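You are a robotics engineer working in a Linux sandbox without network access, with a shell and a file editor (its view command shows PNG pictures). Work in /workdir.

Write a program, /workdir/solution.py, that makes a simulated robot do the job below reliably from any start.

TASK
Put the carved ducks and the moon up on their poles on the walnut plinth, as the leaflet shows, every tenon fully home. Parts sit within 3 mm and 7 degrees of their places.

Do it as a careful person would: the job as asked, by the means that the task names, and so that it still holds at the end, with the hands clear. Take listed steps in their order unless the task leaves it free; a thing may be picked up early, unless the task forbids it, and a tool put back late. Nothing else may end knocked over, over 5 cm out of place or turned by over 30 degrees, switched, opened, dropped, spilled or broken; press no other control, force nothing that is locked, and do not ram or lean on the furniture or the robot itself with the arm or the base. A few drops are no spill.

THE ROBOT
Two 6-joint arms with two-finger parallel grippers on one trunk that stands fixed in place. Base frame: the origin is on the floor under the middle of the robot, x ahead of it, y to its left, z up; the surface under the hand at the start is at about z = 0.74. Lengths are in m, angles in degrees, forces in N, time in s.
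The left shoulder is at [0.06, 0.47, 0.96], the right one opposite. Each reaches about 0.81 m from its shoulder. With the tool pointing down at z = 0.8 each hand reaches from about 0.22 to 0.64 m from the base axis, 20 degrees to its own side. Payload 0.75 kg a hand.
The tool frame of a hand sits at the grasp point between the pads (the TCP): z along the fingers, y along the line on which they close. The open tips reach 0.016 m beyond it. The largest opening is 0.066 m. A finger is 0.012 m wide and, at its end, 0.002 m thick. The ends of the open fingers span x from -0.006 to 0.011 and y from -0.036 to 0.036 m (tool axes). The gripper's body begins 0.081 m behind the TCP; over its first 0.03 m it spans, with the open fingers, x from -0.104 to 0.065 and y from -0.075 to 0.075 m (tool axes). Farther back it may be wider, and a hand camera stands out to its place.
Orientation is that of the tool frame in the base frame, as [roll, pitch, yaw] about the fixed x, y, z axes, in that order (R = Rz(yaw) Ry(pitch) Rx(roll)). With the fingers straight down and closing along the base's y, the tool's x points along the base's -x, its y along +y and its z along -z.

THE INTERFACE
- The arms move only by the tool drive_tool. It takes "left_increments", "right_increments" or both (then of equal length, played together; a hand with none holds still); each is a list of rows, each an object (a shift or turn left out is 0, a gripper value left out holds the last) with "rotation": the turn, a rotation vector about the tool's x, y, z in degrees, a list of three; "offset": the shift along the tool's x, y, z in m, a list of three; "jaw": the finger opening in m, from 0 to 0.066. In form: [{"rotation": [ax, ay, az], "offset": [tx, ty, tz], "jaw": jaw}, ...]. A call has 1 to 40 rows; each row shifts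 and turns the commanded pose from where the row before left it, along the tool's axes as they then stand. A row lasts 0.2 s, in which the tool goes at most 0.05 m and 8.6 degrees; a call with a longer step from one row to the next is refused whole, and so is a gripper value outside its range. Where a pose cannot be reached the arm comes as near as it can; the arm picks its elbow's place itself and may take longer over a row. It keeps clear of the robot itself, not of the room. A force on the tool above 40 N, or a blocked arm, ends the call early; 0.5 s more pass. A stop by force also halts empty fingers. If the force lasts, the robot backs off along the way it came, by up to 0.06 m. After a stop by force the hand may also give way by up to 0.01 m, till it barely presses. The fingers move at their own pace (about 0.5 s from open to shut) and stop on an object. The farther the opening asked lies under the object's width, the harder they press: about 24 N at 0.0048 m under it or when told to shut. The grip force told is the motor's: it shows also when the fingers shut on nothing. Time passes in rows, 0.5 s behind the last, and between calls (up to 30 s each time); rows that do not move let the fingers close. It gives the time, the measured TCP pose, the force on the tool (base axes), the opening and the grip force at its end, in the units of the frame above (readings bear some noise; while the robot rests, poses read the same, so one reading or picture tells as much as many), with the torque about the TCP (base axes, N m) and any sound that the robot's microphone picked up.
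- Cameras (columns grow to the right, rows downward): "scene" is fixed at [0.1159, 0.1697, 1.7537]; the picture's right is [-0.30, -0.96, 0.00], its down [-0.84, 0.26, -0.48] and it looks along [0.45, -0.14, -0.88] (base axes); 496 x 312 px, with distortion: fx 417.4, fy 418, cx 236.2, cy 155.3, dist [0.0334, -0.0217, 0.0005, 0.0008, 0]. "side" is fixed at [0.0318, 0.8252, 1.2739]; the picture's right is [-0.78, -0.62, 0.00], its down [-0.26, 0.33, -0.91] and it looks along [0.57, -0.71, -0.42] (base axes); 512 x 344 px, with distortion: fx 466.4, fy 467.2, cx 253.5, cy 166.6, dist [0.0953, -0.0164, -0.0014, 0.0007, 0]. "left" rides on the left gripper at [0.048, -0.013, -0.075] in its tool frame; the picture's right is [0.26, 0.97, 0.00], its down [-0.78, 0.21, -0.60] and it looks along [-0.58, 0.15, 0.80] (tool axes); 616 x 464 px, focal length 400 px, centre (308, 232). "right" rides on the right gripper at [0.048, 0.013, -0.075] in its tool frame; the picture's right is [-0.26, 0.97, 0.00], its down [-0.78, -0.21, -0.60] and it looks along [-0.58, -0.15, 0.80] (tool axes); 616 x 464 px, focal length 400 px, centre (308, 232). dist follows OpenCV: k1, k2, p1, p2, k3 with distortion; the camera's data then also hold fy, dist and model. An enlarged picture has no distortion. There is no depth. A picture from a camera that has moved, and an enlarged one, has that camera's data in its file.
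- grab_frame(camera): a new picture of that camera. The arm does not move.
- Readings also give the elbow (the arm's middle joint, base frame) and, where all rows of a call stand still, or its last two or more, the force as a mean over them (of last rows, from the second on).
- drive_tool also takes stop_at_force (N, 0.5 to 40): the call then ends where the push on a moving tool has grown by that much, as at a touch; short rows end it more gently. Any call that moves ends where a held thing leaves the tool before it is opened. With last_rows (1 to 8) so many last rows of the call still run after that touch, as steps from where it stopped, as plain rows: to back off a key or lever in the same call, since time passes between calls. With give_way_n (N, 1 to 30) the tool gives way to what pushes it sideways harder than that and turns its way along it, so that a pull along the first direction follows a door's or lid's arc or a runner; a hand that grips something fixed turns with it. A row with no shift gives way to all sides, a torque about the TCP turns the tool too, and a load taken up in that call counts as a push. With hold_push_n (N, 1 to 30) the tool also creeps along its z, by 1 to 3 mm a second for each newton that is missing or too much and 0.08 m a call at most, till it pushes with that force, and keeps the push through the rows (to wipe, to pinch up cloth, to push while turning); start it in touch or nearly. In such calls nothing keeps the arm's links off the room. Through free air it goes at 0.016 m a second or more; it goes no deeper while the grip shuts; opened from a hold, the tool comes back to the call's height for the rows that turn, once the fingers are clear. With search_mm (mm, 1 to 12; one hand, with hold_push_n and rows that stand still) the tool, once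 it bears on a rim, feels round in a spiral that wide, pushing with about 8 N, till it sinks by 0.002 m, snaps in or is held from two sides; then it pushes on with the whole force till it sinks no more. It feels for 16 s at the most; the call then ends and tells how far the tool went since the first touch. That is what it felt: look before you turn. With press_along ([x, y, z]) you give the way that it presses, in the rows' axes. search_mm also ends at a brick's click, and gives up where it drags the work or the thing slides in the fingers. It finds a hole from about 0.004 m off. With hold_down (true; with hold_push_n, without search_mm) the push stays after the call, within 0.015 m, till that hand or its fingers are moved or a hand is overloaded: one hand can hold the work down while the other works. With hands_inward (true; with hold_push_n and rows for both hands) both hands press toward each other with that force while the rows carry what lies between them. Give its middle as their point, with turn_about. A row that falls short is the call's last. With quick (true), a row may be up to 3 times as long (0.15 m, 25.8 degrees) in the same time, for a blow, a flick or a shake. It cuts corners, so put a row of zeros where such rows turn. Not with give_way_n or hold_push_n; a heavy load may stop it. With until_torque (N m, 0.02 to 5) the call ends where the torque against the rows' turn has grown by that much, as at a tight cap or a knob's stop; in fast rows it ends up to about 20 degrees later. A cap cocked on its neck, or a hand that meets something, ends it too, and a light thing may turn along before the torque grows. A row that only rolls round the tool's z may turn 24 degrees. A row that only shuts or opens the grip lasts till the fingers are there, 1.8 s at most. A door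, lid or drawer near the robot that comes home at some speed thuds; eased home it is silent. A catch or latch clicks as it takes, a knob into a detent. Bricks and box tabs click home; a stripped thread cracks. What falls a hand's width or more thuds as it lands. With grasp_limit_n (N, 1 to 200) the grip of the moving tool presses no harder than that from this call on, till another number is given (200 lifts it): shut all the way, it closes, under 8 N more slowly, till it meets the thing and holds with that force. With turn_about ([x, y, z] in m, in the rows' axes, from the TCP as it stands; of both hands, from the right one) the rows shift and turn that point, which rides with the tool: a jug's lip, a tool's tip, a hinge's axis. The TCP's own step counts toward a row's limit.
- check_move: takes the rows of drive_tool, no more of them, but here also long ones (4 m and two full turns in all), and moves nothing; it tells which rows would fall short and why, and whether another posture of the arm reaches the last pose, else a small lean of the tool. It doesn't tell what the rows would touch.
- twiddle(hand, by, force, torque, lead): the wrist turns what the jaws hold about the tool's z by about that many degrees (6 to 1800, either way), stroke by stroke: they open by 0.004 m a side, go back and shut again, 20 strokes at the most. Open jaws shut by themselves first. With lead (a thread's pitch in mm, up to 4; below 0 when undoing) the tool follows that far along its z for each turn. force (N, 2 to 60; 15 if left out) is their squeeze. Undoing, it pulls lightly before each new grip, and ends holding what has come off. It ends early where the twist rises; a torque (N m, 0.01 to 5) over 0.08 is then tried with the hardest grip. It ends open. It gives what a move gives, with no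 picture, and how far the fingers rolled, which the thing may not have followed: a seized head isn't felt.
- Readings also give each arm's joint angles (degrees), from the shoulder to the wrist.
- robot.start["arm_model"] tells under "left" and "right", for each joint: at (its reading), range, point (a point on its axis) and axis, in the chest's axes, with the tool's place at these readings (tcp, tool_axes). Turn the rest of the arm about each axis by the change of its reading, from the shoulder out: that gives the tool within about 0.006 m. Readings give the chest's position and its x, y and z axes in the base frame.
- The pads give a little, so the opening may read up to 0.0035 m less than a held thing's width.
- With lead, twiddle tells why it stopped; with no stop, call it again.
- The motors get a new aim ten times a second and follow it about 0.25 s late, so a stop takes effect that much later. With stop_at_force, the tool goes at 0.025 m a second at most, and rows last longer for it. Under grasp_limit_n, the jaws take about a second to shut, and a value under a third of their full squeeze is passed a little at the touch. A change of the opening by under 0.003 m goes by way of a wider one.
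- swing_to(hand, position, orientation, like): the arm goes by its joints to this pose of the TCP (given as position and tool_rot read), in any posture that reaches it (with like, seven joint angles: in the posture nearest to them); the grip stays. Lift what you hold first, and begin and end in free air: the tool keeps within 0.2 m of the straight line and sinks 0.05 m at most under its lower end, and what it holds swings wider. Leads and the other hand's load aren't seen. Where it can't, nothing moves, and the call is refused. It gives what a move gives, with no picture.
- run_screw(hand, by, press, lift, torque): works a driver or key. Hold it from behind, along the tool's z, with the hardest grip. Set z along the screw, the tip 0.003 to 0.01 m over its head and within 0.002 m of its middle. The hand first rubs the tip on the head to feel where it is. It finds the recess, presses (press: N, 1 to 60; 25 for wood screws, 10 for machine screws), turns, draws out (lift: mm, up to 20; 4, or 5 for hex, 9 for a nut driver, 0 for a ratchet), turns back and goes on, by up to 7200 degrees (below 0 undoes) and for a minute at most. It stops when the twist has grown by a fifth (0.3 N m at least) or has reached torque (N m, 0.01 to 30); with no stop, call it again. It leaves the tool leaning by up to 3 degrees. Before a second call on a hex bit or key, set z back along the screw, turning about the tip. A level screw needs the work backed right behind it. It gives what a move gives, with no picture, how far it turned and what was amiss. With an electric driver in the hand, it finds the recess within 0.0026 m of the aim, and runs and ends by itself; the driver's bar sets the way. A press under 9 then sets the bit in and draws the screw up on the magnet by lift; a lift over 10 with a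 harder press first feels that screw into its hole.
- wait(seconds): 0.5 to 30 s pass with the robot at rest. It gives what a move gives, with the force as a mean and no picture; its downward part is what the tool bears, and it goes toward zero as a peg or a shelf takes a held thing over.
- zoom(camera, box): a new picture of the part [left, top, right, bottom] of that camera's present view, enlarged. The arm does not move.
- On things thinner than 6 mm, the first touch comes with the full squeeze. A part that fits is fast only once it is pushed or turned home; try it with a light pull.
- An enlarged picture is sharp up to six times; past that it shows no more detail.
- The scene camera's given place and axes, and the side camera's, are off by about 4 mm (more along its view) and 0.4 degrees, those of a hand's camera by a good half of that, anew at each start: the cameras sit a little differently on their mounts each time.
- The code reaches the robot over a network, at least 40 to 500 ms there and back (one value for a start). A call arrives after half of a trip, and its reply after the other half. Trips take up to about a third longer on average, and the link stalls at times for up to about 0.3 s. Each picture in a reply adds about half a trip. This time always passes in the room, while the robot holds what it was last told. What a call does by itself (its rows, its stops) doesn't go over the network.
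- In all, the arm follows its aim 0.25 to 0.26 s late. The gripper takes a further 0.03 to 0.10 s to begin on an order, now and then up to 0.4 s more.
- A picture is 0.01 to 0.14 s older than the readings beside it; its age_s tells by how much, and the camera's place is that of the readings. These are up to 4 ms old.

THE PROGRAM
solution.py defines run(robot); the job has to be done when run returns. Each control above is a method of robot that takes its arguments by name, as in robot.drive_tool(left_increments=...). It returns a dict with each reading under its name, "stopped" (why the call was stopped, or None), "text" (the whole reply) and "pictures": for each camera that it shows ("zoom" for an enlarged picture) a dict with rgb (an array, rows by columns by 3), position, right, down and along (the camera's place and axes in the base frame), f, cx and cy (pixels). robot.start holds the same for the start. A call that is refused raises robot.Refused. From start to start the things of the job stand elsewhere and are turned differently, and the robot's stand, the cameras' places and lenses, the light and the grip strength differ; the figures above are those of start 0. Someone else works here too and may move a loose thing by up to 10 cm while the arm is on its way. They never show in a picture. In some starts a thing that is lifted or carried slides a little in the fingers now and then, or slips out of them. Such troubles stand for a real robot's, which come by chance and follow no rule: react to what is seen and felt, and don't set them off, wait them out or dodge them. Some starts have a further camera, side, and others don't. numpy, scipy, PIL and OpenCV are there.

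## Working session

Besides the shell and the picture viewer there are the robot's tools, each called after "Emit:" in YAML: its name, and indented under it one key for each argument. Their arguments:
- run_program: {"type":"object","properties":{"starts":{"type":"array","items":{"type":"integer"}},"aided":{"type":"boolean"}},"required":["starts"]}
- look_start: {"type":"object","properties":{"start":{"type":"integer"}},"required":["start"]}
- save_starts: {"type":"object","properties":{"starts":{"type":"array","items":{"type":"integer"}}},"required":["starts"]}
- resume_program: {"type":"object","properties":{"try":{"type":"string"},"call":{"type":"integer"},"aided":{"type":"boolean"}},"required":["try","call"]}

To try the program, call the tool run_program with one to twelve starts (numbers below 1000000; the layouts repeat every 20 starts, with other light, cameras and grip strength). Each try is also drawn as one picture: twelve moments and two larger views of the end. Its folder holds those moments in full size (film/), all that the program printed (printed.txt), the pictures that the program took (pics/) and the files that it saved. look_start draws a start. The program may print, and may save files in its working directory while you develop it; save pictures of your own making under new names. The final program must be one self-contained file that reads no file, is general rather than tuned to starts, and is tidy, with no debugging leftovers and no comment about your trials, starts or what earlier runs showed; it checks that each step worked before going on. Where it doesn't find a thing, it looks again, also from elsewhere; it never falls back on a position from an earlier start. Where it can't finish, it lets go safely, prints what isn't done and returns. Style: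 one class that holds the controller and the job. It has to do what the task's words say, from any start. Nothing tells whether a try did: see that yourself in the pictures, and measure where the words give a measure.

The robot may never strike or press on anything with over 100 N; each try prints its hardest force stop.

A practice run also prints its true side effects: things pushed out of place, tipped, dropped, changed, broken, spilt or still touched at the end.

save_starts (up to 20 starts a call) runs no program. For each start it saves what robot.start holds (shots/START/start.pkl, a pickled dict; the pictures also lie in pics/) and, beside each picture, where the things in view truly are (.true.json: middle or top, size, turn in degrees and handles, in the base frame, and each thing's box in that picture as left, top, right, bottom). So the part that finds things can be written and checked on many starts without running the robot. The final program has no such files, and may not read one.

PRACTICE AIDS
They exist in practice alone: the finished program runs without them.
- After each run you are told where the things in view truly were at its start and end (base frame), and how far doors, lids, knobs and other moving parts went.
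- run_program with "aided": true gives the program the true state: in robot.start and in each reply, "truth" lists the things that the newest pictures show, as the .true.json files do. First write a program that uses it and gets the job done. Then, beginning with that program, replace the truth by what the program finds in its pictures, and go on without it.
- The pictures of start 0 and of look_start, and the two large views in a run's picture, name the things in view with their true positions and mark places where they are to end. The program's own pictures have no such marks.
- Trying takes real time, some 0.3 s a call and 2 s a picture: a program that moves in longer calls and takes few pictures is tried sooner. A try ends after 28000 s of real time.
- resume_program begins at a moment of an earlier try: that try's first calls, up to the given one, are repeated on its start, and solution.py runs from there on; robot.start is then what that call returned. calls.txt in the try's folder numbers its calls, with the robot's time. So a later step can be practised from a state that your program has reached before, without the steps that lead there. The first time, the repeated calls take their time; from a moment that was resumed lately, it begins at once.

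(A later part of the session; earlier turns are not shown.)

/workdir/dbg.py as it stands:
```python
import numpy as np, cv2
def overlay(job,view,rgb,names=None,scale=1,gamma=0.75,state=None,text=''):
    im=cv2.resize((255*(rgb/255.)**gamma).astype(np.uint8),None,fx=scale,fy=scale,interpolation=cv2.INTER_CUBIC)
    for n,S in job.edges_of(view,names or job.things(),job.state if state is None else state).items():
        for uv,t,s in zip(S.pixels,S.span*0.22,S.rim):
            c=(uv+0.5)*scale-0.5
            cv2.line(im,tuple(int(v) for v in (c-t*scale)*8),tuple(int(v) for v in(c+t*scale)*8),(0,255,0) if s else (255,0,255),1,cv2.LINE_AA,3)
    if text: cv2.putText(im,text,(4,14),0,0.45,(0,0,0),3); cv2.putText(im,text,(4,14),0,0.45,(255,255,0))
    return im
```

```bash
cd /workdir && cat src/e_motion.py src/e_plan.py src/e_route.py
```

```text
    # ------------------------------------------------------------ moving

    def drive(self, hand, stations, jaw=None, pace=1.0):
        """Takes the arm's aim through some sets of joint angles."""
        path, steps = [self.aim[hand]], []
        for end in stations:
            count, longest = 1, np.inf
            while longest > 1:
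                part = np.linspace(path[-1], end, count + 1)
                tools = [arm_links(hand, joints).tool for joints in part]
                twists = [twist_of(inverse(a) @ b) for a, b in zip(tools, tools[1:])]
                longest = max(*np.linalg.norm(np.reshape(twists, (-1, 2, 3)), axis=2).max(0) / [0.045, 8.3 * DEG],
                              np.abs(part[1] - part[0]).max() / (10 * DEG)) / pace
                count = int(count * longest) + 1
            path, steps = path + list(part[1:]), steps + twists
        rows = [{'offset': step[:3].tolist(), 'rotation': (step[3:] / DEG).tolist()} for step in steps]
        if jaw is not None:
            rows[0]['jaw'] = jaw
        for first in range(0, len(rows), 40):
            self.take_in(self.robot.drive_tool(**{f'{hand}_increments': rows[first:first + 40]}))
            stopped = self.reply['stopped'] or 'out of reach' in self.reply['text']
            self.aim[hand] = self.angles[hand] + SAG if stopped else path[min(first + 40, len(rows))]
            name = self.held(hand)
            if name and self.opening(hand) < 5 * MM:
                self.stand(name, 3, 3)
                raise Setback(f'the {name} slipped out of the fingers')
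            if stopped:
                raise Setback(f'the {hand} arm was stopped on its way')

    def follow(self, hand, stations, **options):
        """Takes the arm itself through some joint readings: the aim leads by what sag and friction take."""
        aims, start, lead = [], self.angles[hand], self.aim[hand] - self.angles[hand] - SAG
        for end in stations:
            before, lead = lead, np.where(np.abs(end - start) > 0.01 * DEG, FRICTION * np.sign(end - start), lead)
            if np.abs(lead - before).max() > 0.1 * DEG:
                aims.append(start + SAG + lead)
            aims.append(end + SAG + lead)
            start = end
        self.drive(hand, aims, **options)
        self.aim[hand] = self.angles[hand] + SAG + lead

    def solve(self, hand, tool):
        """The joint readings at which the hand truly has this pose, or None."""
        joints = posture(hand, tool)
        return None if joints is None else joints - self.joint_error(hand, self.state)

    def trace(self, hand, tools):
        """The joint readings along a list of poses."""
        stations = [self.solve(hand, tool) for tool in tools]
        if any(joints is None for joints in stations):
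            raise Setback('a place is out of reach')
        return stations

    def glide(self, hand, tool, step=0.01, **options):
        self.follow(hand, self.trace(hand, line(self.place(hand), tool, step)), **options)

    def settle(self, hand, tool, way, tolerance, tries=7):
        """Comes to a pose with every joint already turning as the next move, along way, will need."""
        wanted, onward = self.trace(hand, [tool, shifted(tool, way * 5 * MM)])
        sense = np.where(onward - wanted > -0.01 * DEG, 1, -1)
        for tried in range(tries):
            self.follow(hand, [wanted - sense * 0.3 * DEG, wanted - sense * 0.15 * DEG, wanted])
            miss = self.place(hand)[:3, 3] - tool[:3, 3]
            if np.linalg.norm(miss - way * (miss @ way) / 2) < tolerance * (1 + 0.3 * tried):
                break

    def relax(self, hand):
        """Takes the strain off the joints, so that the arm does not creep."""
        if np.abs(self.aim[hand] - self.angles[hand] - SAG).max() > 0.02 * DEG:
            self.drive(hand, [self.angles[hand] + SAG])
            self.aim[hand] = self.angles[hand] + SAG
            return True
        return False

    def set_jaws(self, hand, width):
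        self.drive(hand, [self.aim[hand]], jaw=width)

    # ------------------------------------------------------------ looking

    def look(self, cameras, around=None, radius=0.06):
        """Takes the pictures first and then studies them; tells the best fit of each thing."""
        if not any([self.relax(hand) for hand in HANDS]):
            self.take_in(self.robot.wait(seconds=0.5))
        self.views = []
        for camera in cameras:
            close = around is None or np.linalg.norm(self.place(f'{camera} camera')[:3, 3] - around) < 0.17
            self.views.append(self.picture(camera, None if close else around, radius))
        for name in self.things():
            if self.frames[name].parent in HANDS:
                self.loosen(name, [0.6, 0.3, 0.6], [1, 1.5, 1], self.place(self.holder(name)) @ pose(None, PAD))
            elif self.frames[name].parent == 'table':
                self.loosen(name, [0.15, 0.15, 0], [0, 0, 0.05])
        return self.study_all()

    def study_all(self):
        shares = {}
        for view in self.views:
            for name, share in self.study(view).items():
                shares[name] = max(share, shares.get(name, 0))
        return shares

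    def recall(self, name):
        """Seeks a thing near its known place in the last pictures."""
        hand, base = self.holder(name), self.base_of(name)
        if hand:
            pads = self.place(hand) @ pose(None, PAD)
            trials = [(base, 3, 8, pads), (base, [7, 1, 7], [5, 22, 5], pads)]
        else:
            trials = [(base, [8, 8, 0], [0, 0, 6], None)] if base in BASES else []
            if name != base or not trials:
                trials.append((name, 0.3, 1.5, None) if self.is_seated(name)
                              else (name, [6, 6, 2], [4, 4, 6], pose(None, self.middle(name))))
        for (loose, *doubt), view in product(trials, self.views):
            before = self.state.copy(), self.cov.copy()
            self.loosen(loose, *doubt)
            names = [other for other in self.things() if self.base_of(other) == base] if loose == base else [name]
            if self.measure(view, names).get(name, 0) > SURE:
                self.study_all()
                return True
            self.state, self.cov = before
        return False

    def missing(self, names, cameras, around=None, radius=0.06):
        """Looks, and tells which of the named things are not where the filter has them."""
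        shares = self.look(cameras, around, radius)
        return [name for name in names
                if shares.get(name, 0) < SURE and not self.recall(name) and shares.get(name, 0) < FAIR]

    def see(self, names, cameras, around=None, radius=0.06):
        for name in self.missing(names, cameras, around, radius):
            raise Setback(f'the {name} is not where it was')

    def weigh(self, name, parent, base, cov):
        """Puts a thing at a place on trial, and tells how well it fits the last pictures there."""
        self.reset(name, parent, base, cov)
        return sum(self.refine(view, [name], self.state, (2, 1, 0.6)).score for view in self.views)

    def tone_of(self, view, name):
        """The colour of a thing just inside its outline."""
        edges = outline_of(self.frames[name].form, inverse(self.place(f'{view.camera} camera')) @ self.place(name), view)
        inside = (edges.pixels - edges.normal * edges.scale[:, None] * 2.5 * MM)[edges.rim]
        columns, rows = np.clip(np.round(inside), 0, view.size - 1).astype(int).T
        return np.median(view.tones[rows, columns], axis=0)

    # ------------------------------------------------------------ keeping clear

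    def limbs(self, hand, joints, opening=None):
        """The shapes of an arm at these joint readings, with their poses."""
        links = arm_links(hand, joints + self.joint_error(hand, self.state))
        width = round((self.opening(hand) if opening is None else opening) / MM)
        return [(finger_shape(width), links.tool), (knuckle_shape(width), links.tool),
                (self.wrists[hand], links.tool), (self.link, links.fore)]

    def load(self, hand):
        """The shapes that a hand carries, with their poses in its frame."""
        return [(self.frames[name].form, inverse(self.place(hand)) @ self.place(name))
                for name in self.things() if self.holder(name) == hand]

    def obstacles(self, hand=None, but=None):
        """All that stands in the room; for a given hand also the other arm with its load."""
        found = [(self.slab, self.place('table')), (self.trunk, pose())]
        found += [(form, shifted(where, -UP * self.leeway)) for form, where in self.fences]
        found += [(self.frames[name].form, self.place(name)) for name in self.things()
                  if name != but and self.holder(name) in (None, OTHER.get(hand))]
        return found + (self.limbs(OTHER[hand], self.angles[OTHER[hand]]) if hand else [])

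    def travel(self, hand, goal, jaw=None, pace=1.0):
        """Goes to a set of joint readings by a way that keeps off everything."""
        obstacles, load, start = self.obstacles(hand), self.load(hand), self.angles[hand]

        def room(joints):
            limbs = self.limbs(hand, joints, max(jaw or 0, self.opening(hand)))
            return gap_between(limbs + [(form, limbs[0][1] @ where) for form, where in load], obstacles)

        ends = [(arm_links(hand, joints).tool, room(joints)) for joints in (start, goal)]

        def free(a, b):
            count = int(np.abs(b - a) @ [0.8, 0.8, 0.5, 0.2, 0.2, 0.1] / 0.025) + 2
            for share in self.chance.permutation(np.arange(1, count + 1) / count):
                joints = a + (b - a) * share
                position = arm_links(hand, joints).tool[:3, 3]
                if room(joints) < min(0.025, *(min(gap - MM, 0.6 * gap) + 0.08 * np.linalg.norm(position - tool[:3, 3])
                                               for tool, gap in ends)):
                    return False
            return True

        def onward(joints, toward):
            tool, size = arm_links(hand, joints).tool, self.chance.uniform(0.04, 0.18)
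            if self.chance.random() < 0.3:
                return joints + (toward - joints) * self.chance.uniform(0.3, 1) * [self.chance.random(), 0, 0, 1, 1, 1]
            inward, back = self.chance.uniform(-0.2, 0.8, 2)
            way = UP + inward * unit(shoulder_of(hand) - tool[:3, 3]) - back * tool[:3, 2] + self.chance.normal(0, 0.2, 3)
            found = posture(hand, shifted(tool, size * way))
            if found is None or ease_of(found) < 0 or np.abs(found - joints).max() > 60 * DEG:
                return joints + size * np.array([0, -2 - 2 * inward, 3 * inward, 0, 0, 0])
            return found

        def height(chain):
            return arm_links(hand, chain[-1]).tool[2, 3]

        def search():
            trees = [[start]], [[goal]]
            for attempt in range(400):
                mine, theirs = trees[attempt % 2], trees[1 - attempt % 2]
                chain = max((mine[index] for index in self.chance.integers(len(mine), size=2)), key=height)
                node = onward(chain[-1], theirs[0][0])
                if len(chain) < 6 and ease_of(node) > -2 and free(chain[-1], node):
                    mine.append(chain + [node])
                    nearest = min(theirs, key=lambda chain: np.abs(chain[-1] - node)[1:3].sum())
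                    for other in (nearest, max(theirs, key=height)):
                        if free(node, other[-1]):
                            return (mine[-1] + other[::-1])[::1 - 2 * (attempt % 2)]
            raise Setback(f'no free way was found for the {hand} arm')

        way = [start, goal] if free(start, goal) else search()
        for index in range(len(way) - 2, 0, -1) if len(way) > 3 else ():
            if free(way[index - 1], way[index + 1]):
                del way[index]
        self.follow(hand, way[1:] + [goal], jaw=jaw, pace=pace)

    def park(self, hand):
        self.travel(hand, self.solve(hand, pose(attitude(0, 10), [0.27, -0.47 * HANDS[hand], 1.03])))

    def watch(self, hand, target, names, rise=30, distance=0.25):
        """Brings a hand's camera to where it best sees some things around a point; tells whether it could."""
        mount, options = self.frames[f'{hand} camera'].base, []
        sight = unit(np.array([0, -0.36, 1]))
        for heading, tilt, roll in product(range(-135, 136, 15), range(-15, 106, 15), (0, 180)):
            rotation = attitude(heading, tilt, 0, roll)
            ray = rotation @ mount[:3, :3] @ sight
            steep = np.arcsin(-ray[2]) / DEG
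            for far in distance * np.array([1, 1.3, 1.6, 2.0]) if abs(steep - rise) < 25 else ():
                joints = self.solve(hand, pose(rotation, target - rotation @ carry(mount, sight * far)))
                if joints is not None and ease_of(joints) > 0:
                    cost = (abs(steep - rise) / 40 + np.log(far / distance)
                            + 0.1 * np.abs(joints - self.angles[hand]).sum() + self.whim * self.chance.random())
                    options.append((cost, joints))
        obstacles, here, ranked = self.obstacles(hand), self.angles[hand], []
        for cost, joints in sorted(options, key=lambda option: option[0]):
            if gap_between(self.limbs(hand, joints, OPEN), obstacles, 0.05) >= 0.05:
                self.angles[hand] = joints
                found = self.edges_of(self.lenses[hand], names, self.state, 0)
                self.angles[hand] = here
                shown = [np.sum(np.linalg.norm(carry(self.place(name), edges.local) - target, axis=1) < 0.04)
                         for name, edges in found.items()]
                ranked.append((cost - np.sum(np.log(np.r_[shown, np.zeros(len(names) - len(shown))] + 2)), joints))
                if len(ranked) == 25:
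                    break
        if ranked:
            self.travel(hand, min(ranked, key=lambda option: option[0])[1], OPEN)
        return bool(ranked)

    # ------------------------------------------------------------ choosing grips

    def fits(self, name, hold):
        """Whether the fingers can come to a grip and shut there without the part being in their way."""
        if hold.fits is None:
            part, width = [(self.kinds[name].form, pose())], round(hold.width / MM)
            opened = [(finger_shape(width + SPARE / MM), backed(hold.pose, back)) for back in (0, 0.015, 0.03)]
            palm = [(knuckle_shape(width), hold.pose), (self.wrists['left'], hold.pose)]
            hold.fits = (gap_between([(finger_shape(width), hold.pose)], part, MM) > -1.5 * MM
                         and gap_between(opened, part, 3 * MM) > 2.5 * MM and gap_between(palm, part, 0.01) > 5 * MM)
        return hold.fits

    def strain(self, hand, tool, like, lift=LIFT):
        """The cost of reaching a pose from a posture, of backing off from it and of lifting from it."""
        ease = np.inf
        for station in (shifted(tool, UP * lift), backed(tool), tool):
            joints = self.solve(hand, station)
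            ease = -1 if joints is None else min(ease, ease_of(joints))
            if ease < 0:
                return np.inf
        return 3 * np.exp(-ease / 7) + 0.15 * np.abs(joints - like).max()

    def crowding(self, hand, tool, width, obstacles, lift=LIFT):
        """The cost of what stands near the open hand at a pose, backed off and lifted."""
        room = 0.024
        for station in (tool, backed(tool), shifted(tool, UP * lift)):
            fingers, *rest = self.limbs(hand, self.solve(hand, station), width + SPARE)
            room = min(2 * gap_between([fingers], obstacles, room / 2), gap_between(rest, obstacles, room))
            if room < 2.5 * MM:
                return np.inf
        return 4 * np.exp(-room / (6 * MM))

    def choices(self, name, places, holds, obstacles, most=10, like=None):
        """The best ways to hold a part at any of some places, so many for each hand and point of it."""
        reachable = []
        for where, (hand, hold) in product(places, holds):
            tool = where @ hold.pose
            if tool[2, 2] < 0.3 and np.linalg.norm(backed(tool, HAND_LENGTH)[:3, 3] - shoulder_of(hand)) < 0.62:
                cost = (hold.cost + self.strain(hand, tool, self.angles[hand] if like is None else like)
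                        + np.linalg.norm(tool[:3, 3] - where[:3, 3]) / 0.2 + self.whim * self.chance.random())
                reachable.append(Record(cost=cost, hand=hand, hold=hold, where=where))
        found = {}
        for way in cheapest(reachable):
            rivals = found.setdefault((way.hand, way.hold.point), [])
            if (len(rivals) < most or way.cost < rivals[-1].cost - 0.2) and self.fits(name, way.hold):
                way.joints = self.solve(way.hand, way.where @ way.hold.pose)
                way.cost += self.crowding(way.hand, way.where @ way.hold.pose, way.hold.width, obstacles)
                rivals[:] = cheapest(rivals + [way])[:most]
        return cheapest(sum(found.values(), []))

    def meeting(self, giver, taker, obstacles):
        """The cost and the part's pose for passing it from hand to hand."""
        def gripper(way, spare, back):
            tool, width = backed(way.hold.pose, back), round((way.hold.width + spare) / MM)
            return [(finger_shape(width), tool), (knuckle_shape(width), tool), (self.wrists[way.hand], tool)]

        pads = [carry(way.hold.pose, PAD) for way in (giver, taker)]
        if giver.hand == taker.hand or np.linalg.norm(pads[0] - pads[1]) < 0.011:
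            return np.inf, None
        room = 0.012
        for one, other, back in ((giver, taker, 0), (taker, giver, 0), (giver, taker, 0.02), (taker, giver, 0.02)):
            room = gap_between(gripper(one, 0, 0), gripper(other, SPARE, back), room)
            if room < 2.5 * MM:
                return np.inf, None
        left, right = (way.hold.pose[:3, 2] for way in sorted((giver, taker), key=lambda way: way.hand))
        level = Rotation.align_vectors([[0, 1, 0]], [right - left])[0].as_matrix()
        places = [pose(turn(UP * yaw * DEG) @ turn([0, pitch * DEG, 0]) @ level, [x, 0, TABLE_HEIGHT + 0.15])
                  for x, yaw, pitch in product((0.3, 0.36), (-20, 0, 20), range(0, 360, 30))]
        best, ways = (np.inf, None), (giver, taker)
        costs = [sum(self.strain(way.hand, where @ way.hold.pose, way.joints, 0) for way in ways)
                 + 4 * np.exp(-room / (3 * MM)) for where in places]
        for index in np.argsort(costs)[:6]:
            if costs[index] < best[0] - 0.2:
                cost = costs[index] + sum(self.crowding(way.hand, places[index] @ way.hold.pose, way.hold.width,
                                                        obstacles, 0) for way in ways)
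                best = min(best, (cost, places[index]), key=lambda option: option[0])
        return best

    def grip_on(self, name):
        """The grip in which a part is held now."""
        hand = self.holder(name)
        return Record(pose=inverse(self.place(name)) @ self.place(hand), width=self.opening(hand) + MM,
                      point=None, cost=0, fits=True)

    def first_grips(self, name, holds):
        """The ways to pick a part up; one that has strayed toward other things is given more leeway there."""
        for self.leeway in (0, 0.02, 0.04, 0.07):
            starts = self.choices(name, [self.place(name)], holds, self.obstacles(but=name), 45)
            if starts:
                return starts
        self.leeway = 0
        raise Setback(f'no grip was found for the {name}')

    def route(self, name):
        """How to hold a part first, and where it goes then: to its seat, or to a meeting with the other hand."""
        kind, holder, (support, seat) = self.kinds[name], self.holder(name), SEATS[name]
        holds = list(product(HANDS, kind.grips))
        starts = ([Record(cost=0, hand=holder, hold=self.grip_on(name), joints=self.angles[holder])] if holder
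                  else self.first_grips(name, holds))
        obstacles, seats = self.obstacles(but=name), [self.place(support) @ seat @ twin for twin in kind.twins]
        best = Record(cost=np.inf)
        for start in starts:
            if start.cost < best.cost:
                for end in self.choices(name, seats, [(start.hand, start.hold)], obstacles, 1, start.joints):
                    if start.cost + end.cost < best.cost:
                        best = Record(cost=start.cost + end.cost, start=start, taker=None, where=end.where)
        if best.cost < 6:
            return best
        ends = self.choices(name, seats[:1], holds, obstacles)
        for start, end in sorted(product(starts, ends), key=lambda pair: pair[0].cost + pair[1].cost):
            if start.cost + end.cost + 4 < best.cost:
                cost, where = self.meeting(start, end, obstacles)
                if start.cost + end.cost + cost + 3 < best.cost:
                    best = Record(cost=start.cost + end.cost + cost + 3, start=start, taker=end, where=where)
        if best.cost < np.inf:
            return best
        if not ends:
            raise Setback(f'no grip brings the {name} to its seat')
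        return self.roundabout(name, starts[0], ends, holds, obstacles)

    def roundabout(self, name, start, ends, holds, obstacles):
        """A passing to the other hand after which, if may be, one more leads to the seat."""
        best = Record(cost=np.inf)
        for index in self.chance.permutation(len(holds))[:500]:
            between = Record(hand=holds[index][0], hold=holds[index][1], joints=self.angles[holds[index][0]])
            if between.hand != start.hand and best.cost > 4 and self.fits(name, between.hold):
                cost, where = self.meeting(start, between, obstacles)
                cost += between.hold.cost
                if cost < best.cost:
                    cost += min(8, *(end.cost + self.meeting(between, end, obstacles)[0] for end in ends[:10:2]))
                    if cost < best.cost:
                        best = Record(cost=cost, start=start, taker=between, where=where)
        if best.cost == np.inf:
            raise Setback(f'the {name} cannot be passed on')
        return best
```

```bash
cd /workdir && cat src/f_search.py src/h_job.py
```

```text
    # ------------------------------------------------------------ searching

    def sweep(self, view, name, places, stride):
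        """The given poses, each shifted level by up to half a stride to where it fits the view, best first."""
        camera, form, ranked = self.place(f'{view.camera} camera'), self.frames[name].form, []
        if view.camera == 'scene' and name in self.tones:
            unlike = (((view.tones - self.tones[name]) / [0.55, 0.17, 0.25]) ** 2).sum(2)
            view.maps, view.focus = {}, cv2.dilate(np.exp(-unlike / 2).astype(np.float32), np.ones((9, 9)))
        for where in places:
            relative = inverse(camera) @ where
            edges = outline_of(form, relative, view)
            edges = some_of(edges, ~hidden_by(form, inverse(relative)[:3, 3], edges.lifted, 0))
            if edges.weight.sum() < 3:
                continue
            edges = some_of(edges, slice(None, None, len(edges.weight) // 130 + 1))
            middle = edges.points.mean(0)
            shrink = int(np.clip(form.radius * view.f / middle[2] / 22, 1, 4))
            reach = min(int(0.55 * stride * view.f / middle[2] / shrink / 8 + 1) * 8, 72)
            scores = shift_scores(view, shrink, edges.pixels, edges.normal, edges.weight, reach)
            cell = np.array(np.unravel_index(scores.argmax(), scores.shape)[::-1]) - reach
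            ray = camera[:3, :3] @ (middle / middle[2] + np.r_[cell * shrink / view.f, 0])
            old = carry(camera, middle)
            new = camera[:3, 3] + ray * (old[2] - camera[2, 3]) / ray[2]
            ranked.append((scores.max() * min(len(edges.weight) / 60, 1), shifted(where, new - old)))
        view.maps, view.focus = {}, None
        return [where for _, where in sorted(ranked, key=lambda entry: -entry[0])]

    def leads_around(self, camera, name, centre, across=1):
        """Closer views of the likeliest places near a point, each with some poses in which the thing may lie there."""
        form, eye, large = self.frames[name].form, self.place(f'{camera} camera')[:3, 3], name in BASES
        stride = 0.15 if large else 0.12
        lies = ([spot(z=TABLE_HEIGHT / MM, yaw=yaw) for yaw in range(-132, -47, 6)] if large else
                [lying(form, turn(UP * yaw * DEG) @ rest) for yaw in range(0, 360, 15) for rest in self.kinds[name].rests])
        leaning = [] if large else [lying(form, tumble) for tumble in Rotation.random(900, self.chance).as_matrix()]
        cells = [np.r_[centre[:2] + np.array(cell) * stride, 0] for cell in product((-1, 0, 1), range(-across, across + 1))]
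        view = self.picture(camera, np.r_[centre[:2], TABLE_HEIGHT], (across + 0.3) * stride)
        others = [other for other in self.things() if other != name and not self.holder(other)]
        taken = [(self.middle(other), self.frames[other].form.radius * (1.2 if large else 0.3))
                 for other in others if (other in BASES) == large]
        fresh = []
        for where in self.sweep(view, name, [shifted(lie, cell) for lie, cell in product(lies, cells)], stride):
            middle = carry(where, form.centre)
            if all(np.linalg.norm(np.cross(other - middle, unit(eye - middle))) > size for other, size in taken):
                fresh.append(middle)
                taken.append((middle, 0.4 * form.radius))
        under = [] if large else [(self.frames[other].form, self.place(other)) for other in others]

        def raised(where, way):
            while under and gap_between([(form, where)], under, MM) < -0.5 * MM:
                where = shifted(where, way / way[2] * MM)
            return where

        for middle in fresh[:4]:
            view = self.picture(camera, middle, form.radius + 0.02)
            ranked = [self.sweep(view, name, [shifted(lie, middle * [1, 1, 0]) for lie in some], form.radius)[:4]
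                      for some in (lies, leaning)]
            yield view, 'table', [raised(where, eye - middle) for where in sum(ranked, [])]

    def leads(self, name):
        """Views with poses to try for a thing: its known places, then ever farther around, then from elsewhere."""
        frame, last = self.frames[name], self.middle(name)
        known = [(frame.parent, self.place(name))] if last[2] < AWAY / 2 else []
        known += [(parent, self.place(parent) @ base) for parent, base in (self.slots.get(name), SEATS.get(name))
                  if parent != frame.parent] if name in self.slots else []
        last = last if known else np.array([0.55, 0.1, TABLE_HEIGHT])
        for camera, (parent, where) in product(self.fixed, known):
            yield self.picture(camera, carry(where, frame.form.centre), frame.form.radius + 0.02), parent, [where]
        tiles = [np.array(tile) for tile in product((0.38, 0.68), (-0.42, -0.1, 0.22, 0.54), [TABLE_HEIGHT])]
        yield from self.leads_around('scene', name, last, 1 if known else 3)
        for tile in sorted(tiles, key=lambda tile: np.linalg.norm(tile - last)):
            yield from self.leads_around('scene', name, tile)
        for hand in sorted(HANDS, key=lambda hand: HANDS[hand] * last[1]):
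            if not self.held(hand) and self.watch(hand, last, [name], 60, 0.3):
                self.look([hand])
                for parent, where in known[:1]:
                    yield self.picture(hand, last, frame.form.radius + 0.03), parent, [where]
                yield from self.leads_around(hand, name, last)
                self.withdraw(hand)

    def suppose(self, name, parent, where):
        """Notes a thing at a pose, with the doubt that suits the way it stands there."""
        self.reset(name, parent, inverse(self.place(parent)) @ where, spread(0.3, 0.5))
        if name in BASES:
            self.stand(name, 8, 4)
        elif parent == 'table':
            self.loosen(name, [4, 4, 2], [8, 8, 6], pose(None, self.middle(name)))

    def try_out(self, view, name, parent, where):
        """How well a thing fits a view near a pose; the filter stays as it was."""
        frame = self.frames[name]
        before = frame.parent, frame.base, self.state.copy(), self.cov.copy()
        self.suppose(name, parent, where)
        share = self.measure(view, [name]).get(name, 0)
        shown = list(self.edges_of(view, [name], self.state).values())
        found = Record(parent=parent, where=self.place(name),
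                       merit=sum(share * min(2 * edges.portion.sum(), 1) for edges in shown),
                       score=sum((share - FAIR) * edges.weight.sum() for edges in shown))
        frame.parent, frame.base, self.state, self.cov = before
        return found

    def find(self, name):
        """Finds out anew where a thing is that no hand holds; tells whether it was found."""
        best, was_seated = Record(merit=FAIR, parent=None), self.is_seated(name)
        for view, parent, places in self.leads(name):
            tries = [self.try_out(view, name, parent, where) for where in places]
            best = max([best, *sorted(tries, key=lambda found: found.score)[-1:]], key=lambda found: found.merit)
            if best.merit > (CLEAR if best.parent == 'table' and name in SEATS else SURE):
                break
        if best.parent:
            self.suppose(name, best.parent, best.where)
            self.look(self.fixed, self.middle(name), self.frames[name].form.radius + 0.02)
            if self.is_seated(name) and not was_seated:
                self.check_home(name)
        return best.parent is not None

    def stand(self, name, millimetres, degrees):
        """Notes that a thing stands on the table, about where it was last known."""
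        where = self.place(name)
        level = spot(*where[:2, 3] / MM, 0, np.arctan2(where[1, 0], where[0, 0]) / DEG)
        self.reset(name, 'table', level, spread([millimetres, millimetres, 0.2], [0.1, 0.1, degrees]))

    # ------------------------------------------------------------ the survey

    def deal(self, names, parent, slots, costs, cov):
        """Gives each part the slot that suits it."""
        for row, column in zip(*linear_sum_assignment(costs)):
            self.reset(names[row], parent, slots[column], cov)
            self.slots[names[row]] = parent, slots[column]

    def sort_rack(self):
        """Tells the poles and the moon apart by their outlines."""
        names, slots = [*POLE_LENGTHS, 'moon'], [spot(*slot, RACK_TOP) for slot in RACK_SLOTS]
        cov, costs = spread([0.4, 0.4, 0.1], [0.4, 0.4, 1]), []
        self.see(['rack'], self.fixed, carry(self.place('rack'), UP * 0.06), 0.15)
        for name in names:
            costs.append([-self.weigh(name, 'rack', slot, cov) for slot in slots])
            self.reset(name, 'table', spot(z=AWAY / MM), cov)
        self.deal(names, 'rack', slots, costs, cov)
        self.note_tones(names)

    def sort_board(self):
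        """Tells the woods of bodies and heads apart by their colours."""
        self.see(['board'], self.fixed, self.middle('board'), 0.15)
        for piece, x, z, cov in (('body', -44.8, MAT_TOP, spread([1, 1, 0.1], [0.3, 0.3, 1.5])),
                                 ('head', 50, RAIL_TOP, spread([0.4, 0.4, 0.1], [0.6, 0.6, 1.5]))):
            names, slots = [f'{wood} {piece}' for wood in WOODS], [spot(x, row, z) for row in BOARD_ROWS]
            self.deal(names, 'board', slots, -np.eye(len(names)), cov)
            self.note_tones(names)
            tones = np.array([self.tones[name] for name in names])
            costs = [((tones - tones.mean(0) - tone) ** 2).sum(1) for tone in WOODS.values()]
            self.deal(names, 'board', slots, costs, cov)
            self.note_tones(names)

    def note_tones(self, names):
        """Keeps the colours of some parts, which must nearly all show where they were dealt."""
        shares = self.study_all()
        if sum(shares.get(name, 0) < SEEN for name in names) > 1:
            raise Setback(f'the parts on the {self.base_of(names[0])} were not made out')
        self.tones |= {name: self.tone_of(self.views[0], name) for name in names}

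    def survey(self):
        """Finds plinth, rack and board, and on them the parts; flatter views join once all that is known."""
        self.fixed = ['scene']
        for name in self.things():
            self.reset(name, 'table', spot(z=AWAY / MM), spread(0, 0))
        for hand in HANDS:
            self.measure(self.picture(hand), [hand])
            self.park(hand)
        for name in BASES:
            if not self.find(name):
                raise Setback(f'the {name} was not found')
        self.fences = [(form, self.place(name)) for name, form in clutter_shapes().items()]
        self.sort_rack()
        self.sort_board()
        self.fixed = [camera for camera in self.lenses if camera not in HANDS]
        self.look(self.fixed, self.middle('plinth'), 0.22)
        for hand, name in (('left', 'rack'), ('right', 'board')):
            self.watch(hand, carry(self.place(name), UP * 0.04), [name, 'plinth'], 55, 0.3)
            self.see([name], [hand])

    # ------------------------------------------------------------ the job

    def withdraw(self, hand):
        """Brings a hand clear of everything and parks it."""
        name = self.held(hand)
        with suppress(Setback):
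            if name in BASES:
                self.stand(name, 3, 3)
                self.let_go(hand)
            elif name and gap_between([(self.frames[name].form, self.place(name))], self.obstacles(hand)) < 0.005:
                self.glide(hand, shifted(self.place(hand), UP * LIFT))
        for way in (self.place(hand)[:3, 2] * -BACK_OFF, UP * 0.06, UP * 0.06):
            with suppress(Setback):
                return self.park(hand)
            with suppress(Setback):
                self.glide(hand, shifted(self.place(hand), way))

    def recover(self, name, afresh):
        """After a setback, frees the hands and finds out anew where a thing is, and all that it needs."""
        for hand in sorted(HANDS, key=lambda hand: self.held(hand) is not None):
            self.withdraw(hand)
        hand = self.holder(name)
        if hand and (afresh or self.missing([name], [hand])):
            self.lay_aside(name)
        needed = [name] if name in SEATS else []
        while needed and needed[0] in SEATS:
            needed.insert(0, SEATS[needed[0]][0])
        for other in [*BASES, *needed[1:]]:
            if not self.holder(other) and not self.find(other):
                print(f'The {other} was not found.')

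    def persist(self, step, name, tries=7):
        """Does a step; after a setback it recovers and tries again, a little differently each time."""
        for tried in range(tries):
            self.whim = min(tried, 3) * 0.5
            try:
                if tried and step != self.survey:
                    self.recover(name, tried % 3 == 0)
                return step(*[name] * (name in SEATS))
            except (Setback, self.robot.Refused, np.linalg.LinAlgError) as setback:
                print(f'Setback: {setback}.')
        raise Setback(f'all tries with the {name} failed')

    def undone(self):
        return [name for name in SEATS if not self.is_seated(name) or self.base_of(name) != 'plinth']

    def review(self):
        """Looks the finished work over from the front."""
        middle = carry(self.place('plinth'), UP * 0.11)
        self.withdraw('right')
        self.watch('left', middle, list(SEATS), 25, 0.35)
        doubtful = self.missing(list(SEATS), ['left', *self.fixed], middle, 0.17)
        self.withdraw('left')
        for name in doubtful:
            if not self.find(name):
                print(f'The {name} could not be seen on its seat.')

    def return_board(self):
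        self.slide_board(self.place('board')[:3, 3] - 0.9 * self.board_drawn)

    def work(self):
        try:
            self.persist(self.survey, 'plinth', 3)
            for _ in range(3):
                for name in self.undone():
                    self.persist(self.install, name)
                self.persist(self.return_board, 'board', 2)
                self.persist(self.review, 'plinth', 2)
                if not self.undone():
                    break
        except Setback as setback:
            print(f'Stopping: {setback}.')
        for hand in HANDS:
            self.withdraw(hand)
            if self.held(hand):
                with suppress(Setback):
                    self.lay_aside(self.held(hand))
        print(f'Not done: {", ".join(self.undone())}.' if self.undone() else 'All parts are home.')


def run(robot):
    DuckJob(robot).work()
```

```bash
cd /workdir && cat src/g_hands.py lab.py
```

```text
    # ------------------------------------------------------------ taking and placing

    def approach(self, hand, tools, jaw=None):
        """Travels to the first of some poses that is within reach and free; an idle other arm makes room."""
        load = self.load(hand)
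        reachable = [joints for joints in (self.solve(hand, tool) for tool in tools)
                     if joints is not None and ease_of(joints) > -2]
        if not reachable:
            raise Setback('a place is out of reach')
        rooms = [gap_between(limbs + [(form, limbs[0][1] @ where) for form, where in load], self.obstacles(), 0.02)
                 for limbs in (self.limbs(hand, joints, jaw) for joints in reachable)]
        goal, other = reachable[int(np.argmax(rooms))], OTHER[hand]
        if not self.load(other) and gap_between(self.limbs(hand, goal), self.limbs(other, self.angles[other]),
                                                0.08) < 0.08:
            self.withdraw(other)
        self.travel(hand, goal, jaw)

    def grasp(self, name, hand, hold):
        """Shuts a hand on a thing that stands, lies or is held by the other hand."""
        def goal(back=0.0):
            return backed(self.place(name) @ hold.pose, back)

        giver = self.holder(name)
        cameras = [hand, giver] if giver else [hand]
        waits = ((0.06, 0), (0.05, 0.03), (0.09, 0), (0.03, 0.07), (0.08, 0.05), (0.05, 0.11), (BACK_OFF, 0))
        self.approach(hand, [shifted(goal(back), UP * up) for back, up in waits], min(hold.width + SPARE, OPEN))
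        self.see([name], cameras)
        self.travel(hand, *self.trace(hand, [goal(BACK_OFF)]), pace=0.3)
        self.see([name], cameras)
        self.settle(hand, goal(0.025), goal()[:3, 2], 2 * MM)
        self.glide(hand, goal(0.004), pace=0.2)
        self.settle(hand, goal(), goal()[:3, 2], 0.8 * MM)
        self.relax(hand)
        self.set_jaws(hand, 0)
        if abs(self.opening(hand) + MM - hold.width) > 5 * MM:
            self.let_go(hand, hold.width)
            raise Setback(f'the fingers missed the {name}')
        self.attach(name, hand)

    def take(self, name, hand, hold):
        """Takes a part over from the other hand, or lifts it, so slowly that its tenon takes nothing along."""
        giver, under = self.holder(name), self.frames[name].parent
        self.grasp(name, hand, hold)
        if giver:
            self.let_go(giver)
        else:
            start = self.place(hand)
            for height, step in ((0.009, MM), (0.018, MM), (LIFT, 5 * MM)):
                self.glide(hand, shifted(start, UP * height), step)
            self.jostle(under)
        self.loosen(name, 1.5, 5)
        self.see([name], [hand, giver] if giver else [hand])
        if giver:
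            self.withdraw(giver)

    def slide_board(self, target):
        """Draws or pushes the duck board by its rail toward a point, as far as the way is free."""
        form, fellows = self.frames['board'].form, [(self.frames[name].form, self.place(name)) for name in ('plinth', 'rack')]
        for _ in range(4):
            where = self.place('board')
            shift = (target - where[:3, 3]) * [1, 1, 0]
            while np.linalg.norm(shift) > 0.02 and gap_between([(form, shifted(where, shift))], fellows) < 0.002:
                shift *= 0.8
            if np.linalg.norm(shift) <= 0.02:
                return
            ways = self.choices('board', [where], product(HANDS, self.kinds['board'].grips), self.obstacles(but='board'))
            for way in ways:
                tool = shifted(where, shift) @ way.hold.pose
                way.cost += self.strain(way.hand, tool, way.joints)
                if way.cost < np.inf:
                    way.cost += self.crowding(way.hand, tool, way.hold.width, [(self.trunk, pose())])
            if not cheapest(ways):
                return
            way = cheapest(ways)[0]
            self.grasp('board', way.hand, way.hold)
            where = self.place('board')
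            self.glide(way.hand, shifted(self.place(way.hand), shift), pace=0.15)
            self.stand('board', 3, 3)
            self.board_drawn += (self.place('board') - where)[:3, 3]
            self.let_go(way.hand)
            self.see(['board'], [way.hand, 'scene'], self.middle('board'), 0.16)

    def let_go(self, hand, width=0):
        self.relax(hand)
        self.set_jaws(hand, min(max(width, self.opening(hand)) + SPARE, OPEN))
        self.glide(hand, backed(self.place(hand)))

    def holding(self, name, where):
        """The hand's pose that brings its part to a pose."""
        return where @ inverse(self.place(name)) @ self.place(self.holder(name))

    def lay_aside(self, name):
        """Lets a held part go on a free spot of the table, as low as its grip allows."""
        hand, kind, obstacles = self.holder(name), self.kinds[name], self.obstacles(but=name)
        for height in (1, 8, 16, 30, 50):
            places = [spot(360, y, height, yaw) @ lying(kind.form, rest) @ twin
                      for y, yaw, rest, twin in product((60, 140, 220), range(0, 360, 30), kind.rests, kind.twins)]
            ways = self.choices(name, places, [(hand, self.grip_on(name))], obstacles, 1)
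            if ways:
                self.approach(hand, [self.holding(name, shifted(ways[0].where, UP * LIFT))])
                self.glide(hand, self.holding(name, ways[0].where), pace=0.15)
                self.suppose(name, 'table', shifted(ways[0].where, -UP * height * MM))
                self.let_go(hand)
                return self.withdraw(hand)
        raise Setback(f'the {name} cannot be laid down')

    def jostle(self, name):
        """Notes that a thing may have been pushed, and with it all that it stands on."""
        if self.is_seated(name):
            self.loosen(name, [0.1, 0.1, 0], [0.4, 0.4, 0.7])
            self.jostle(self.frames[name].parent)
        elif name != 'table':
            self.loosen(self.base_of(name), [0.8, 0.8, 0], [0, 0, 0.4])

    def check_home(self, name):
        """Tells by the last pictures whether a part is fully home; if not, it counts as loose."""
        (support, seat), cov = SEATS[name], spread([0.15, 0.15, 1.2], [0.5, 0.5, 1])
        bases = [seat @ spot(z=height) for height in range(0, 15, 2)]
        self.reset(name, support, max(bases, key=lambda base: self.weigh(name, support, base, cov)), cov)
        share = max(self.measure(view, [name]).get(name, 0) for view in self.views)
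        if share < FAIR or (inverse(self.place(support) @ seat) @ self.place(name))[2, 3] > 0.9 * MM:
            self.attach(name, 'table')
            return False
        self.reset(name, support, seat, spread([0.15, 0.15, 0.1], [0.4, 0.4, 1]))
        self.study_all()
        return True

    def mount(self, name, twin):
        """Lines a held part up over its seat, lowers it home and lets it go."""
        hand, (support, seat) = self.holder(name), SEATS[name]
        joint, other = self.kinds[name].joint, OTHER[hand]

        def over(height, short=0.0):
            """A tenon that bears on the rim skids away from the shoulder, so it is aimed a little short."""
            where = self.place(support) @ seat @ pose(None, UP * height) @ twin
            return shifted(self.holding(name, where), unit((shoulder_of(hand) - where[:3, 3]) * [1, 1, 0]) * short)

        def miss():
            return (inverse(self.place(support) @ seat) @ self.place(name) @ inverse(twin))[:3, 3]

        def check(*more):
            self.see([name, support], [other, hand, *more], carry(self.place(support) @ seat, UP * 0.012), 0.05)

        def sinks(aim, below, steps):
            for _ in range(steps):
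                self.glide(hand, aim(), 0.003, pace=0.1)
                if miss()[2] < below:
                    return True
            return False

        self.approach(hand, [over(LIFT + up) for up in (0.01, 0.02, 0)])
        self.watch(other, carry(self.place(support) @ seat, UP * 0.015), [support, name], 25)
        self.see([name, support], [other, hand])
        for _ in range(5):
            self.glide(hand, over(joint + 0.009))
            self.settle(hand, over(joint + 0.0055), -UP, 2 * MM)
            check(*self.fixed)
            self.settle(hand, over(joint + 0.0035, MM), -UP, MM)
            entered = sinks(lambda: over(min(miss()[2], joint) - 0.003, 0.3 * MM), joint - 0.004, 6)
            self.jostle(support)
            if entered:
                sinks(lambda: over(-MM), 1.5 * MM, 3)
                check()
                if miss()[2] < joint / 2 and np.linalg.norm(miss()[:2]) < 2.5 * MM:
                    break
            self.glide(hand, shifted(self.place(hand), UP * (joint + 0.009 - miss()[2])))
            check()
        else:
            raise Setback(f'the {name} did not go into its seat')
        self.reset(name, support, seat, spread([0.15, 0.15, 1.2], [0.5, 0.5, 1]))
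        self.jostle(support)
        self.let_go(hand)
        self.look([other, hand, *self.fixed], self.middle(name), self.frames[name].form.radius + 0.02)
        if not self.check_home(name):
            raise Setback(f'the {name} is not fully home')

    def install(self, name):
        """Brings a part from wherever it is to its seat."""
        if self.base_of(name) == 'board':
            self.slide_board(np.r_[BOARD_AT_HAND, self.place('board')[1:3, 3]])
        for _ in range(8):
            if self.is_seated(name):
                return
            way = self.route(name)
            if not self.holder(name):
                self.take(name, way.start.hand, way.start.hold)
            elif way.taker:
                self.approach(way.start.hand, [self.holding(name, way.where)])
                self.take(name, way.taker.hand, way.taker.hold)
            else:
                self.mount(name, inverse(self.place(SEATS[name][0]) @ SEATS[name][1]) @ way.where)
        raise Setback(f'the {name} never came to a grip that suits its seat')

"development harness: logs pictures, overlays and filter snapshots"
import sys,os,pickle,time,copy,traceback,resource
from core import *
import core
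from dbg import overlay
np.set_printoptions(precision=2,suppress=True,linewidth=200)
U=np.array([1000,1000,1000,1/DEG,1/DEG,1/DEG])
def KINDS():
    k={name: pole_kind(length) for name, length in POLE_LENGTHS.items()} | {'moon': moon_kind(), 'board': board_kind()}
    for piece, kind in (('body', body_kind()), ('head', head_kind())): k |= {f'{wood} {piece}': kind for wood in WOODS}
    return k
def short(n): return n.replace(' pole','P').replace(' body','B').replace(' head','H')
class Enough(BaseException): pass
class Tap:
    def __init__(s,robot): s.robot=robot; s.start=robot.start; s.Refused=robot.Refused; s.n=0; s.pic=None; s.truth=robot.start.get('truth'); s.texts=open('replies.txt','w')
    def __getattr__(s,name):
        def f(**kw):
            r=getattr(s.robot,name)(**kw); s.n+=1
            if name=='zoom': s.pic=r['pictures']['zoom']
            else: s.texts.write(f"#{s.n} {name} {[(k,v) for k,v in kw.items() if 'incr' not in k]}\n{r['text']}\n"); s.texts.flush()
            if r.get('truth'): s.truth=r['truth']
            return r
        return f
class Lab(DuckJob):
    quiet=True
    def __init__(s,robot):
        s.times=[]; s.k=0; s.t0=time.time(); s.notes=open('notes.txt','w'); os.makedirs('ov',exist_ok=True); os.makedirs('snap',exist_ok=True)
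        super().__init__(Tap(robot))
    def note(s,*a): print(f'[{s.robot.n}]',*a,file=s.notes,flush=True)
    def say(s,*a): s.note(*a); print(f'[{s.robot.n}]',*a)
    def snapshot(s):
        return dict(frames={n:(f.parent,f.base.copy(),f.at) for n,f in s.frames.items()},state=s.state.copy(),cov=s.cov.copy(),reply={k:v for k,v in s.reply.items() if k not in('pictures','arm_model','truth')},angles=dict(s.angles),aim=dict(s.aim))
    def picture(s,*a,**k):
        v=super().picture(*a,**k); v.pic=s.robot.pic; v.k=s.k; s.k+=1; v.n=s.robot.n; return v
    def study(s,view,*a,**k):
        before=s.snapshot(); t=time.time(); r=super().study(view,*a,**k); t=time.time()-t
        s.note(f'pic {view.k} {view.camera} f{view.f:.0f} {t:.1f}s',' '.join(f"{short(n)}:{v*100:.0f}" for n,v in r.items()))
        im=overlay(s,view,view.pic['rgb'],text=f'{view.k} [{view.n}] {view.camera}')
        cv2.imwrite(f'ov/{view.k:03d}.jpg',im[...,::-1],[1,92])
        pickle.dump(dict(before=before,after=s.snapshot(),camera=view.camera,pic=dict(view.pic,rgb=cv2.imencode('.png',view.pic['rgb'])[1]),shares=r),open(f'snap/{view.k:03d}.pkl','wb'))
        return r
    def measure(s,view,names):
        r=super().measure(view,names)
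        if len(names)==1 and not s.holder(names[0]) in HANDS or names[0] in HANDS: s.note('measure',view.k,view.camera,{n:round(float(v),2) for n,v in r.items()})
        return r
    def take_in(s,reply):
        r=super().take_in(reply); s.data=getattr(s,'data',[]); return r
    def drive(s,h,*a,**k):
        try: super().drive(h,*a,**k)
        finally:
            r=s.reply
            pickle.dump(dict(n=s.robot.n,h=h,aim=s.aim[h],q=s.angles[h],F=r[h+'_contact_force'],T=r[h+'_torque'],ok=not r['stopped'],k=k,w=r[h+'_grip_width'],t=r['time_s']),open('data.pkl','ab'))
            if r['stopped'] or 'out of reach' in r['text']: s.say('STOP',r['stopped'],[l for l in r['text'].split('\n') if 'out of reach' in l])
            snd=[l for l in r['text'].split('\n') if 'sound' in l or 'heard' in l or 'microph' in l]
            if snd: s.say(snd)
    def ft(s,h): return np.array(s.reply[h+'_contact_force']),np.array(s.reply[h+'_torque']),s.opening(h)*1000,s.reply[h+'_finger_force']
    def tw(s,a,b): return twist_of(inverse(s.place(b) if isinstance(b,str) else b)@(s.place(a) if isinstance(a,str) else a))*U
    def sd(s,a,b): return np.sqrt(np.abs(np.diag(s.doubt(a,b))))*U
    def keep(s,tag,loud=True,**extra):
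        os.makedirs('ck',exist_ok=True)
        d={k:v for k,v in vars(s).items() if k not in('robot','notes','data','views','kinds')}; d['reply']={k:v for k,v in s.reply.items() if k not in('pictures','arm_model','truth')}
        pickle.dump((s.robot.n,d,extra),open(f'ck/{tag}.pkl','wb')); (s.say if loud else s.note)('checkpoint',tag)
    @classmethod
    def resume(cls,robot,run,tag):
        from glob import glob
        a=str(run).split('_'); f=sorted(glob(f'/workdir/runs/{int(a[0]):03d}_*start'+(a[1] if len(a)>1 else '*')+f'/ck/{tag}.pkl'))[0]
        n,d,extra=pickle.load(open(f,'rb')); s=cls.__new__(cls); vars(s).update(d); s.robot=Tap(robot); s.robot.n=n
        s.notes=open('notes.txt','w'); os.makedirs('ov',exist_ok=True); os.makedirs('snap',exist_ok=True); s.extra=extra; s.views=[]; s.kinds=KINDS(); [setattr(s.frames[n],'form',k.form) for n,k in s.kinds.items()]; s.data=[]; s.leeway=0
        s.take_in(s.robot.wait(seconds=0.5)); return s
    def route(s,n):
        t=time.time(); r=super().route(n); w=r.start; T=(s.place(n)@w.hold.pose)
        s.note('route',n,f'{time.time()-t:.1f}s cost {r.cost:.1f}',w.hand,w.hold.point,T[:3,2],*(('->',r.taker.hand,r.taker.hold.point) if r.taker else ())); return r
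    def grasp(s,n,h,g):
        s.note('grasp',n,h); s.G=g
        super().grasp(n,h,g); s.note('shut',s.tw(h,s.place(n)@g.pose),*s.ft(h))
    def take(s,n,h,g):
        super().take(n,h,g); s.note('in hand',s.tw(n,s.place(h)@inverse(g.pose)),s.sd(n,h),*s.ft(h)[2:])
    def mount(s,n,twin):
        s.cur=(n,twin); s.note('mount',n); s.keep('m_'+n.replace(' ','_'),False)
        try: super().mount(n,twin)
        finally: s.cur=None
        s.note('seated',s.tw(n,s.place(SEATS[n][0])@SEATS[n][1]))
    def rel(s,tag):
        if getattr(s,'cur',None) and s.holder(s.cur[0]):
            n,tw=s.cur; s.note('  ',tag,s.tw(s.place(n)@inverse(tw),s.place(SEATS[n][0])@SEATS[n][1]),*((s.sd(n,SEATS[n][0]),) if tag=='see' else s.ft(s.holder(n))[:1]))
    def see(s,*a,**k): super().see(*a,**k); s.rel('see')
    def glide(s,*a,**k): r=super().glide(*a,**k); s.rel('glide'); return r
    def settle(s,*a,**k): r=super().settle(*a,**k); s.rel('settle'); return r
    def find(s,n):
        s.note('FIND',n); k=s.k; r=super().find(n); s.note('found',n,r,s.frames[n].parent,s.middle(n)*1000,'pics',s.k-k); return r
    def check_home(s,n):
        r=super().check_home(n); s.note('home',n,r,s.tw(n,s.place(SEATS[n][0])@SEATS[n][1])); return r
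    def guard(s,f,tag,*a):
        t=s.reply['time_s']; s.note('=====',tag,*a,f't={t:.0f}')
        if t>s.limit or s.fails>=s.most: raise Enough()
        try: f(*a)
        except Enough: raise
        except Exception as e:
            s.fails+=1; tb=traceback.extract_tb(e.__traceback__); s.say(f't={s.reply["time_s"]:.0f} FAIL',tag,*a,repr(e),'<'.join(f'{x.name}:{x.lineno}' for x in tb[::-1] if 'core.py' in x.filename)); raise
        finally: s.times.append((short(a[0]) if a else tag,round(s.reply['time_s']-t)))
    limit,most,fails=3000,8,0
    def install(s,n): s.keep('i_'+n.replace(' ','_')+f'_{s.fails}',False); s.guard(super().install,'install',n)
    def survey(s): s.guard(super().survey,'survey')
    def review(s): s.guard(super().review,'review')
    def return_board(s): s.guard(super().return_board,'return')
    def recover(s,*a): s.guard(super().recover,'recover',*a)
    def work(s):
        try: super().work()
        except Enough: print('ENOUGH; undone',s.undone())
        finally: print(' '.join(f'{n}:{t}' for n,t in s.times),f'real {time.time()-s.t0:.0f} cpu {time.process_time():.0f} MB {resource.getrusage(0).ru_maxrss//1000}')
    def recall(s,n): s.note('RECALL',n); r=super().recall(n); s.note('recall',n,r); return r
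def start_no(robot):
    for st in range(200):
        f=f'/workdir/shots/{st}/start.pkl'
        if os.path.exists(f) and np.allclose(pickle.load(open(f,'rb'))['pictures']['scene']['position'],robot.start['pictures']['scene']['position']): return st
```

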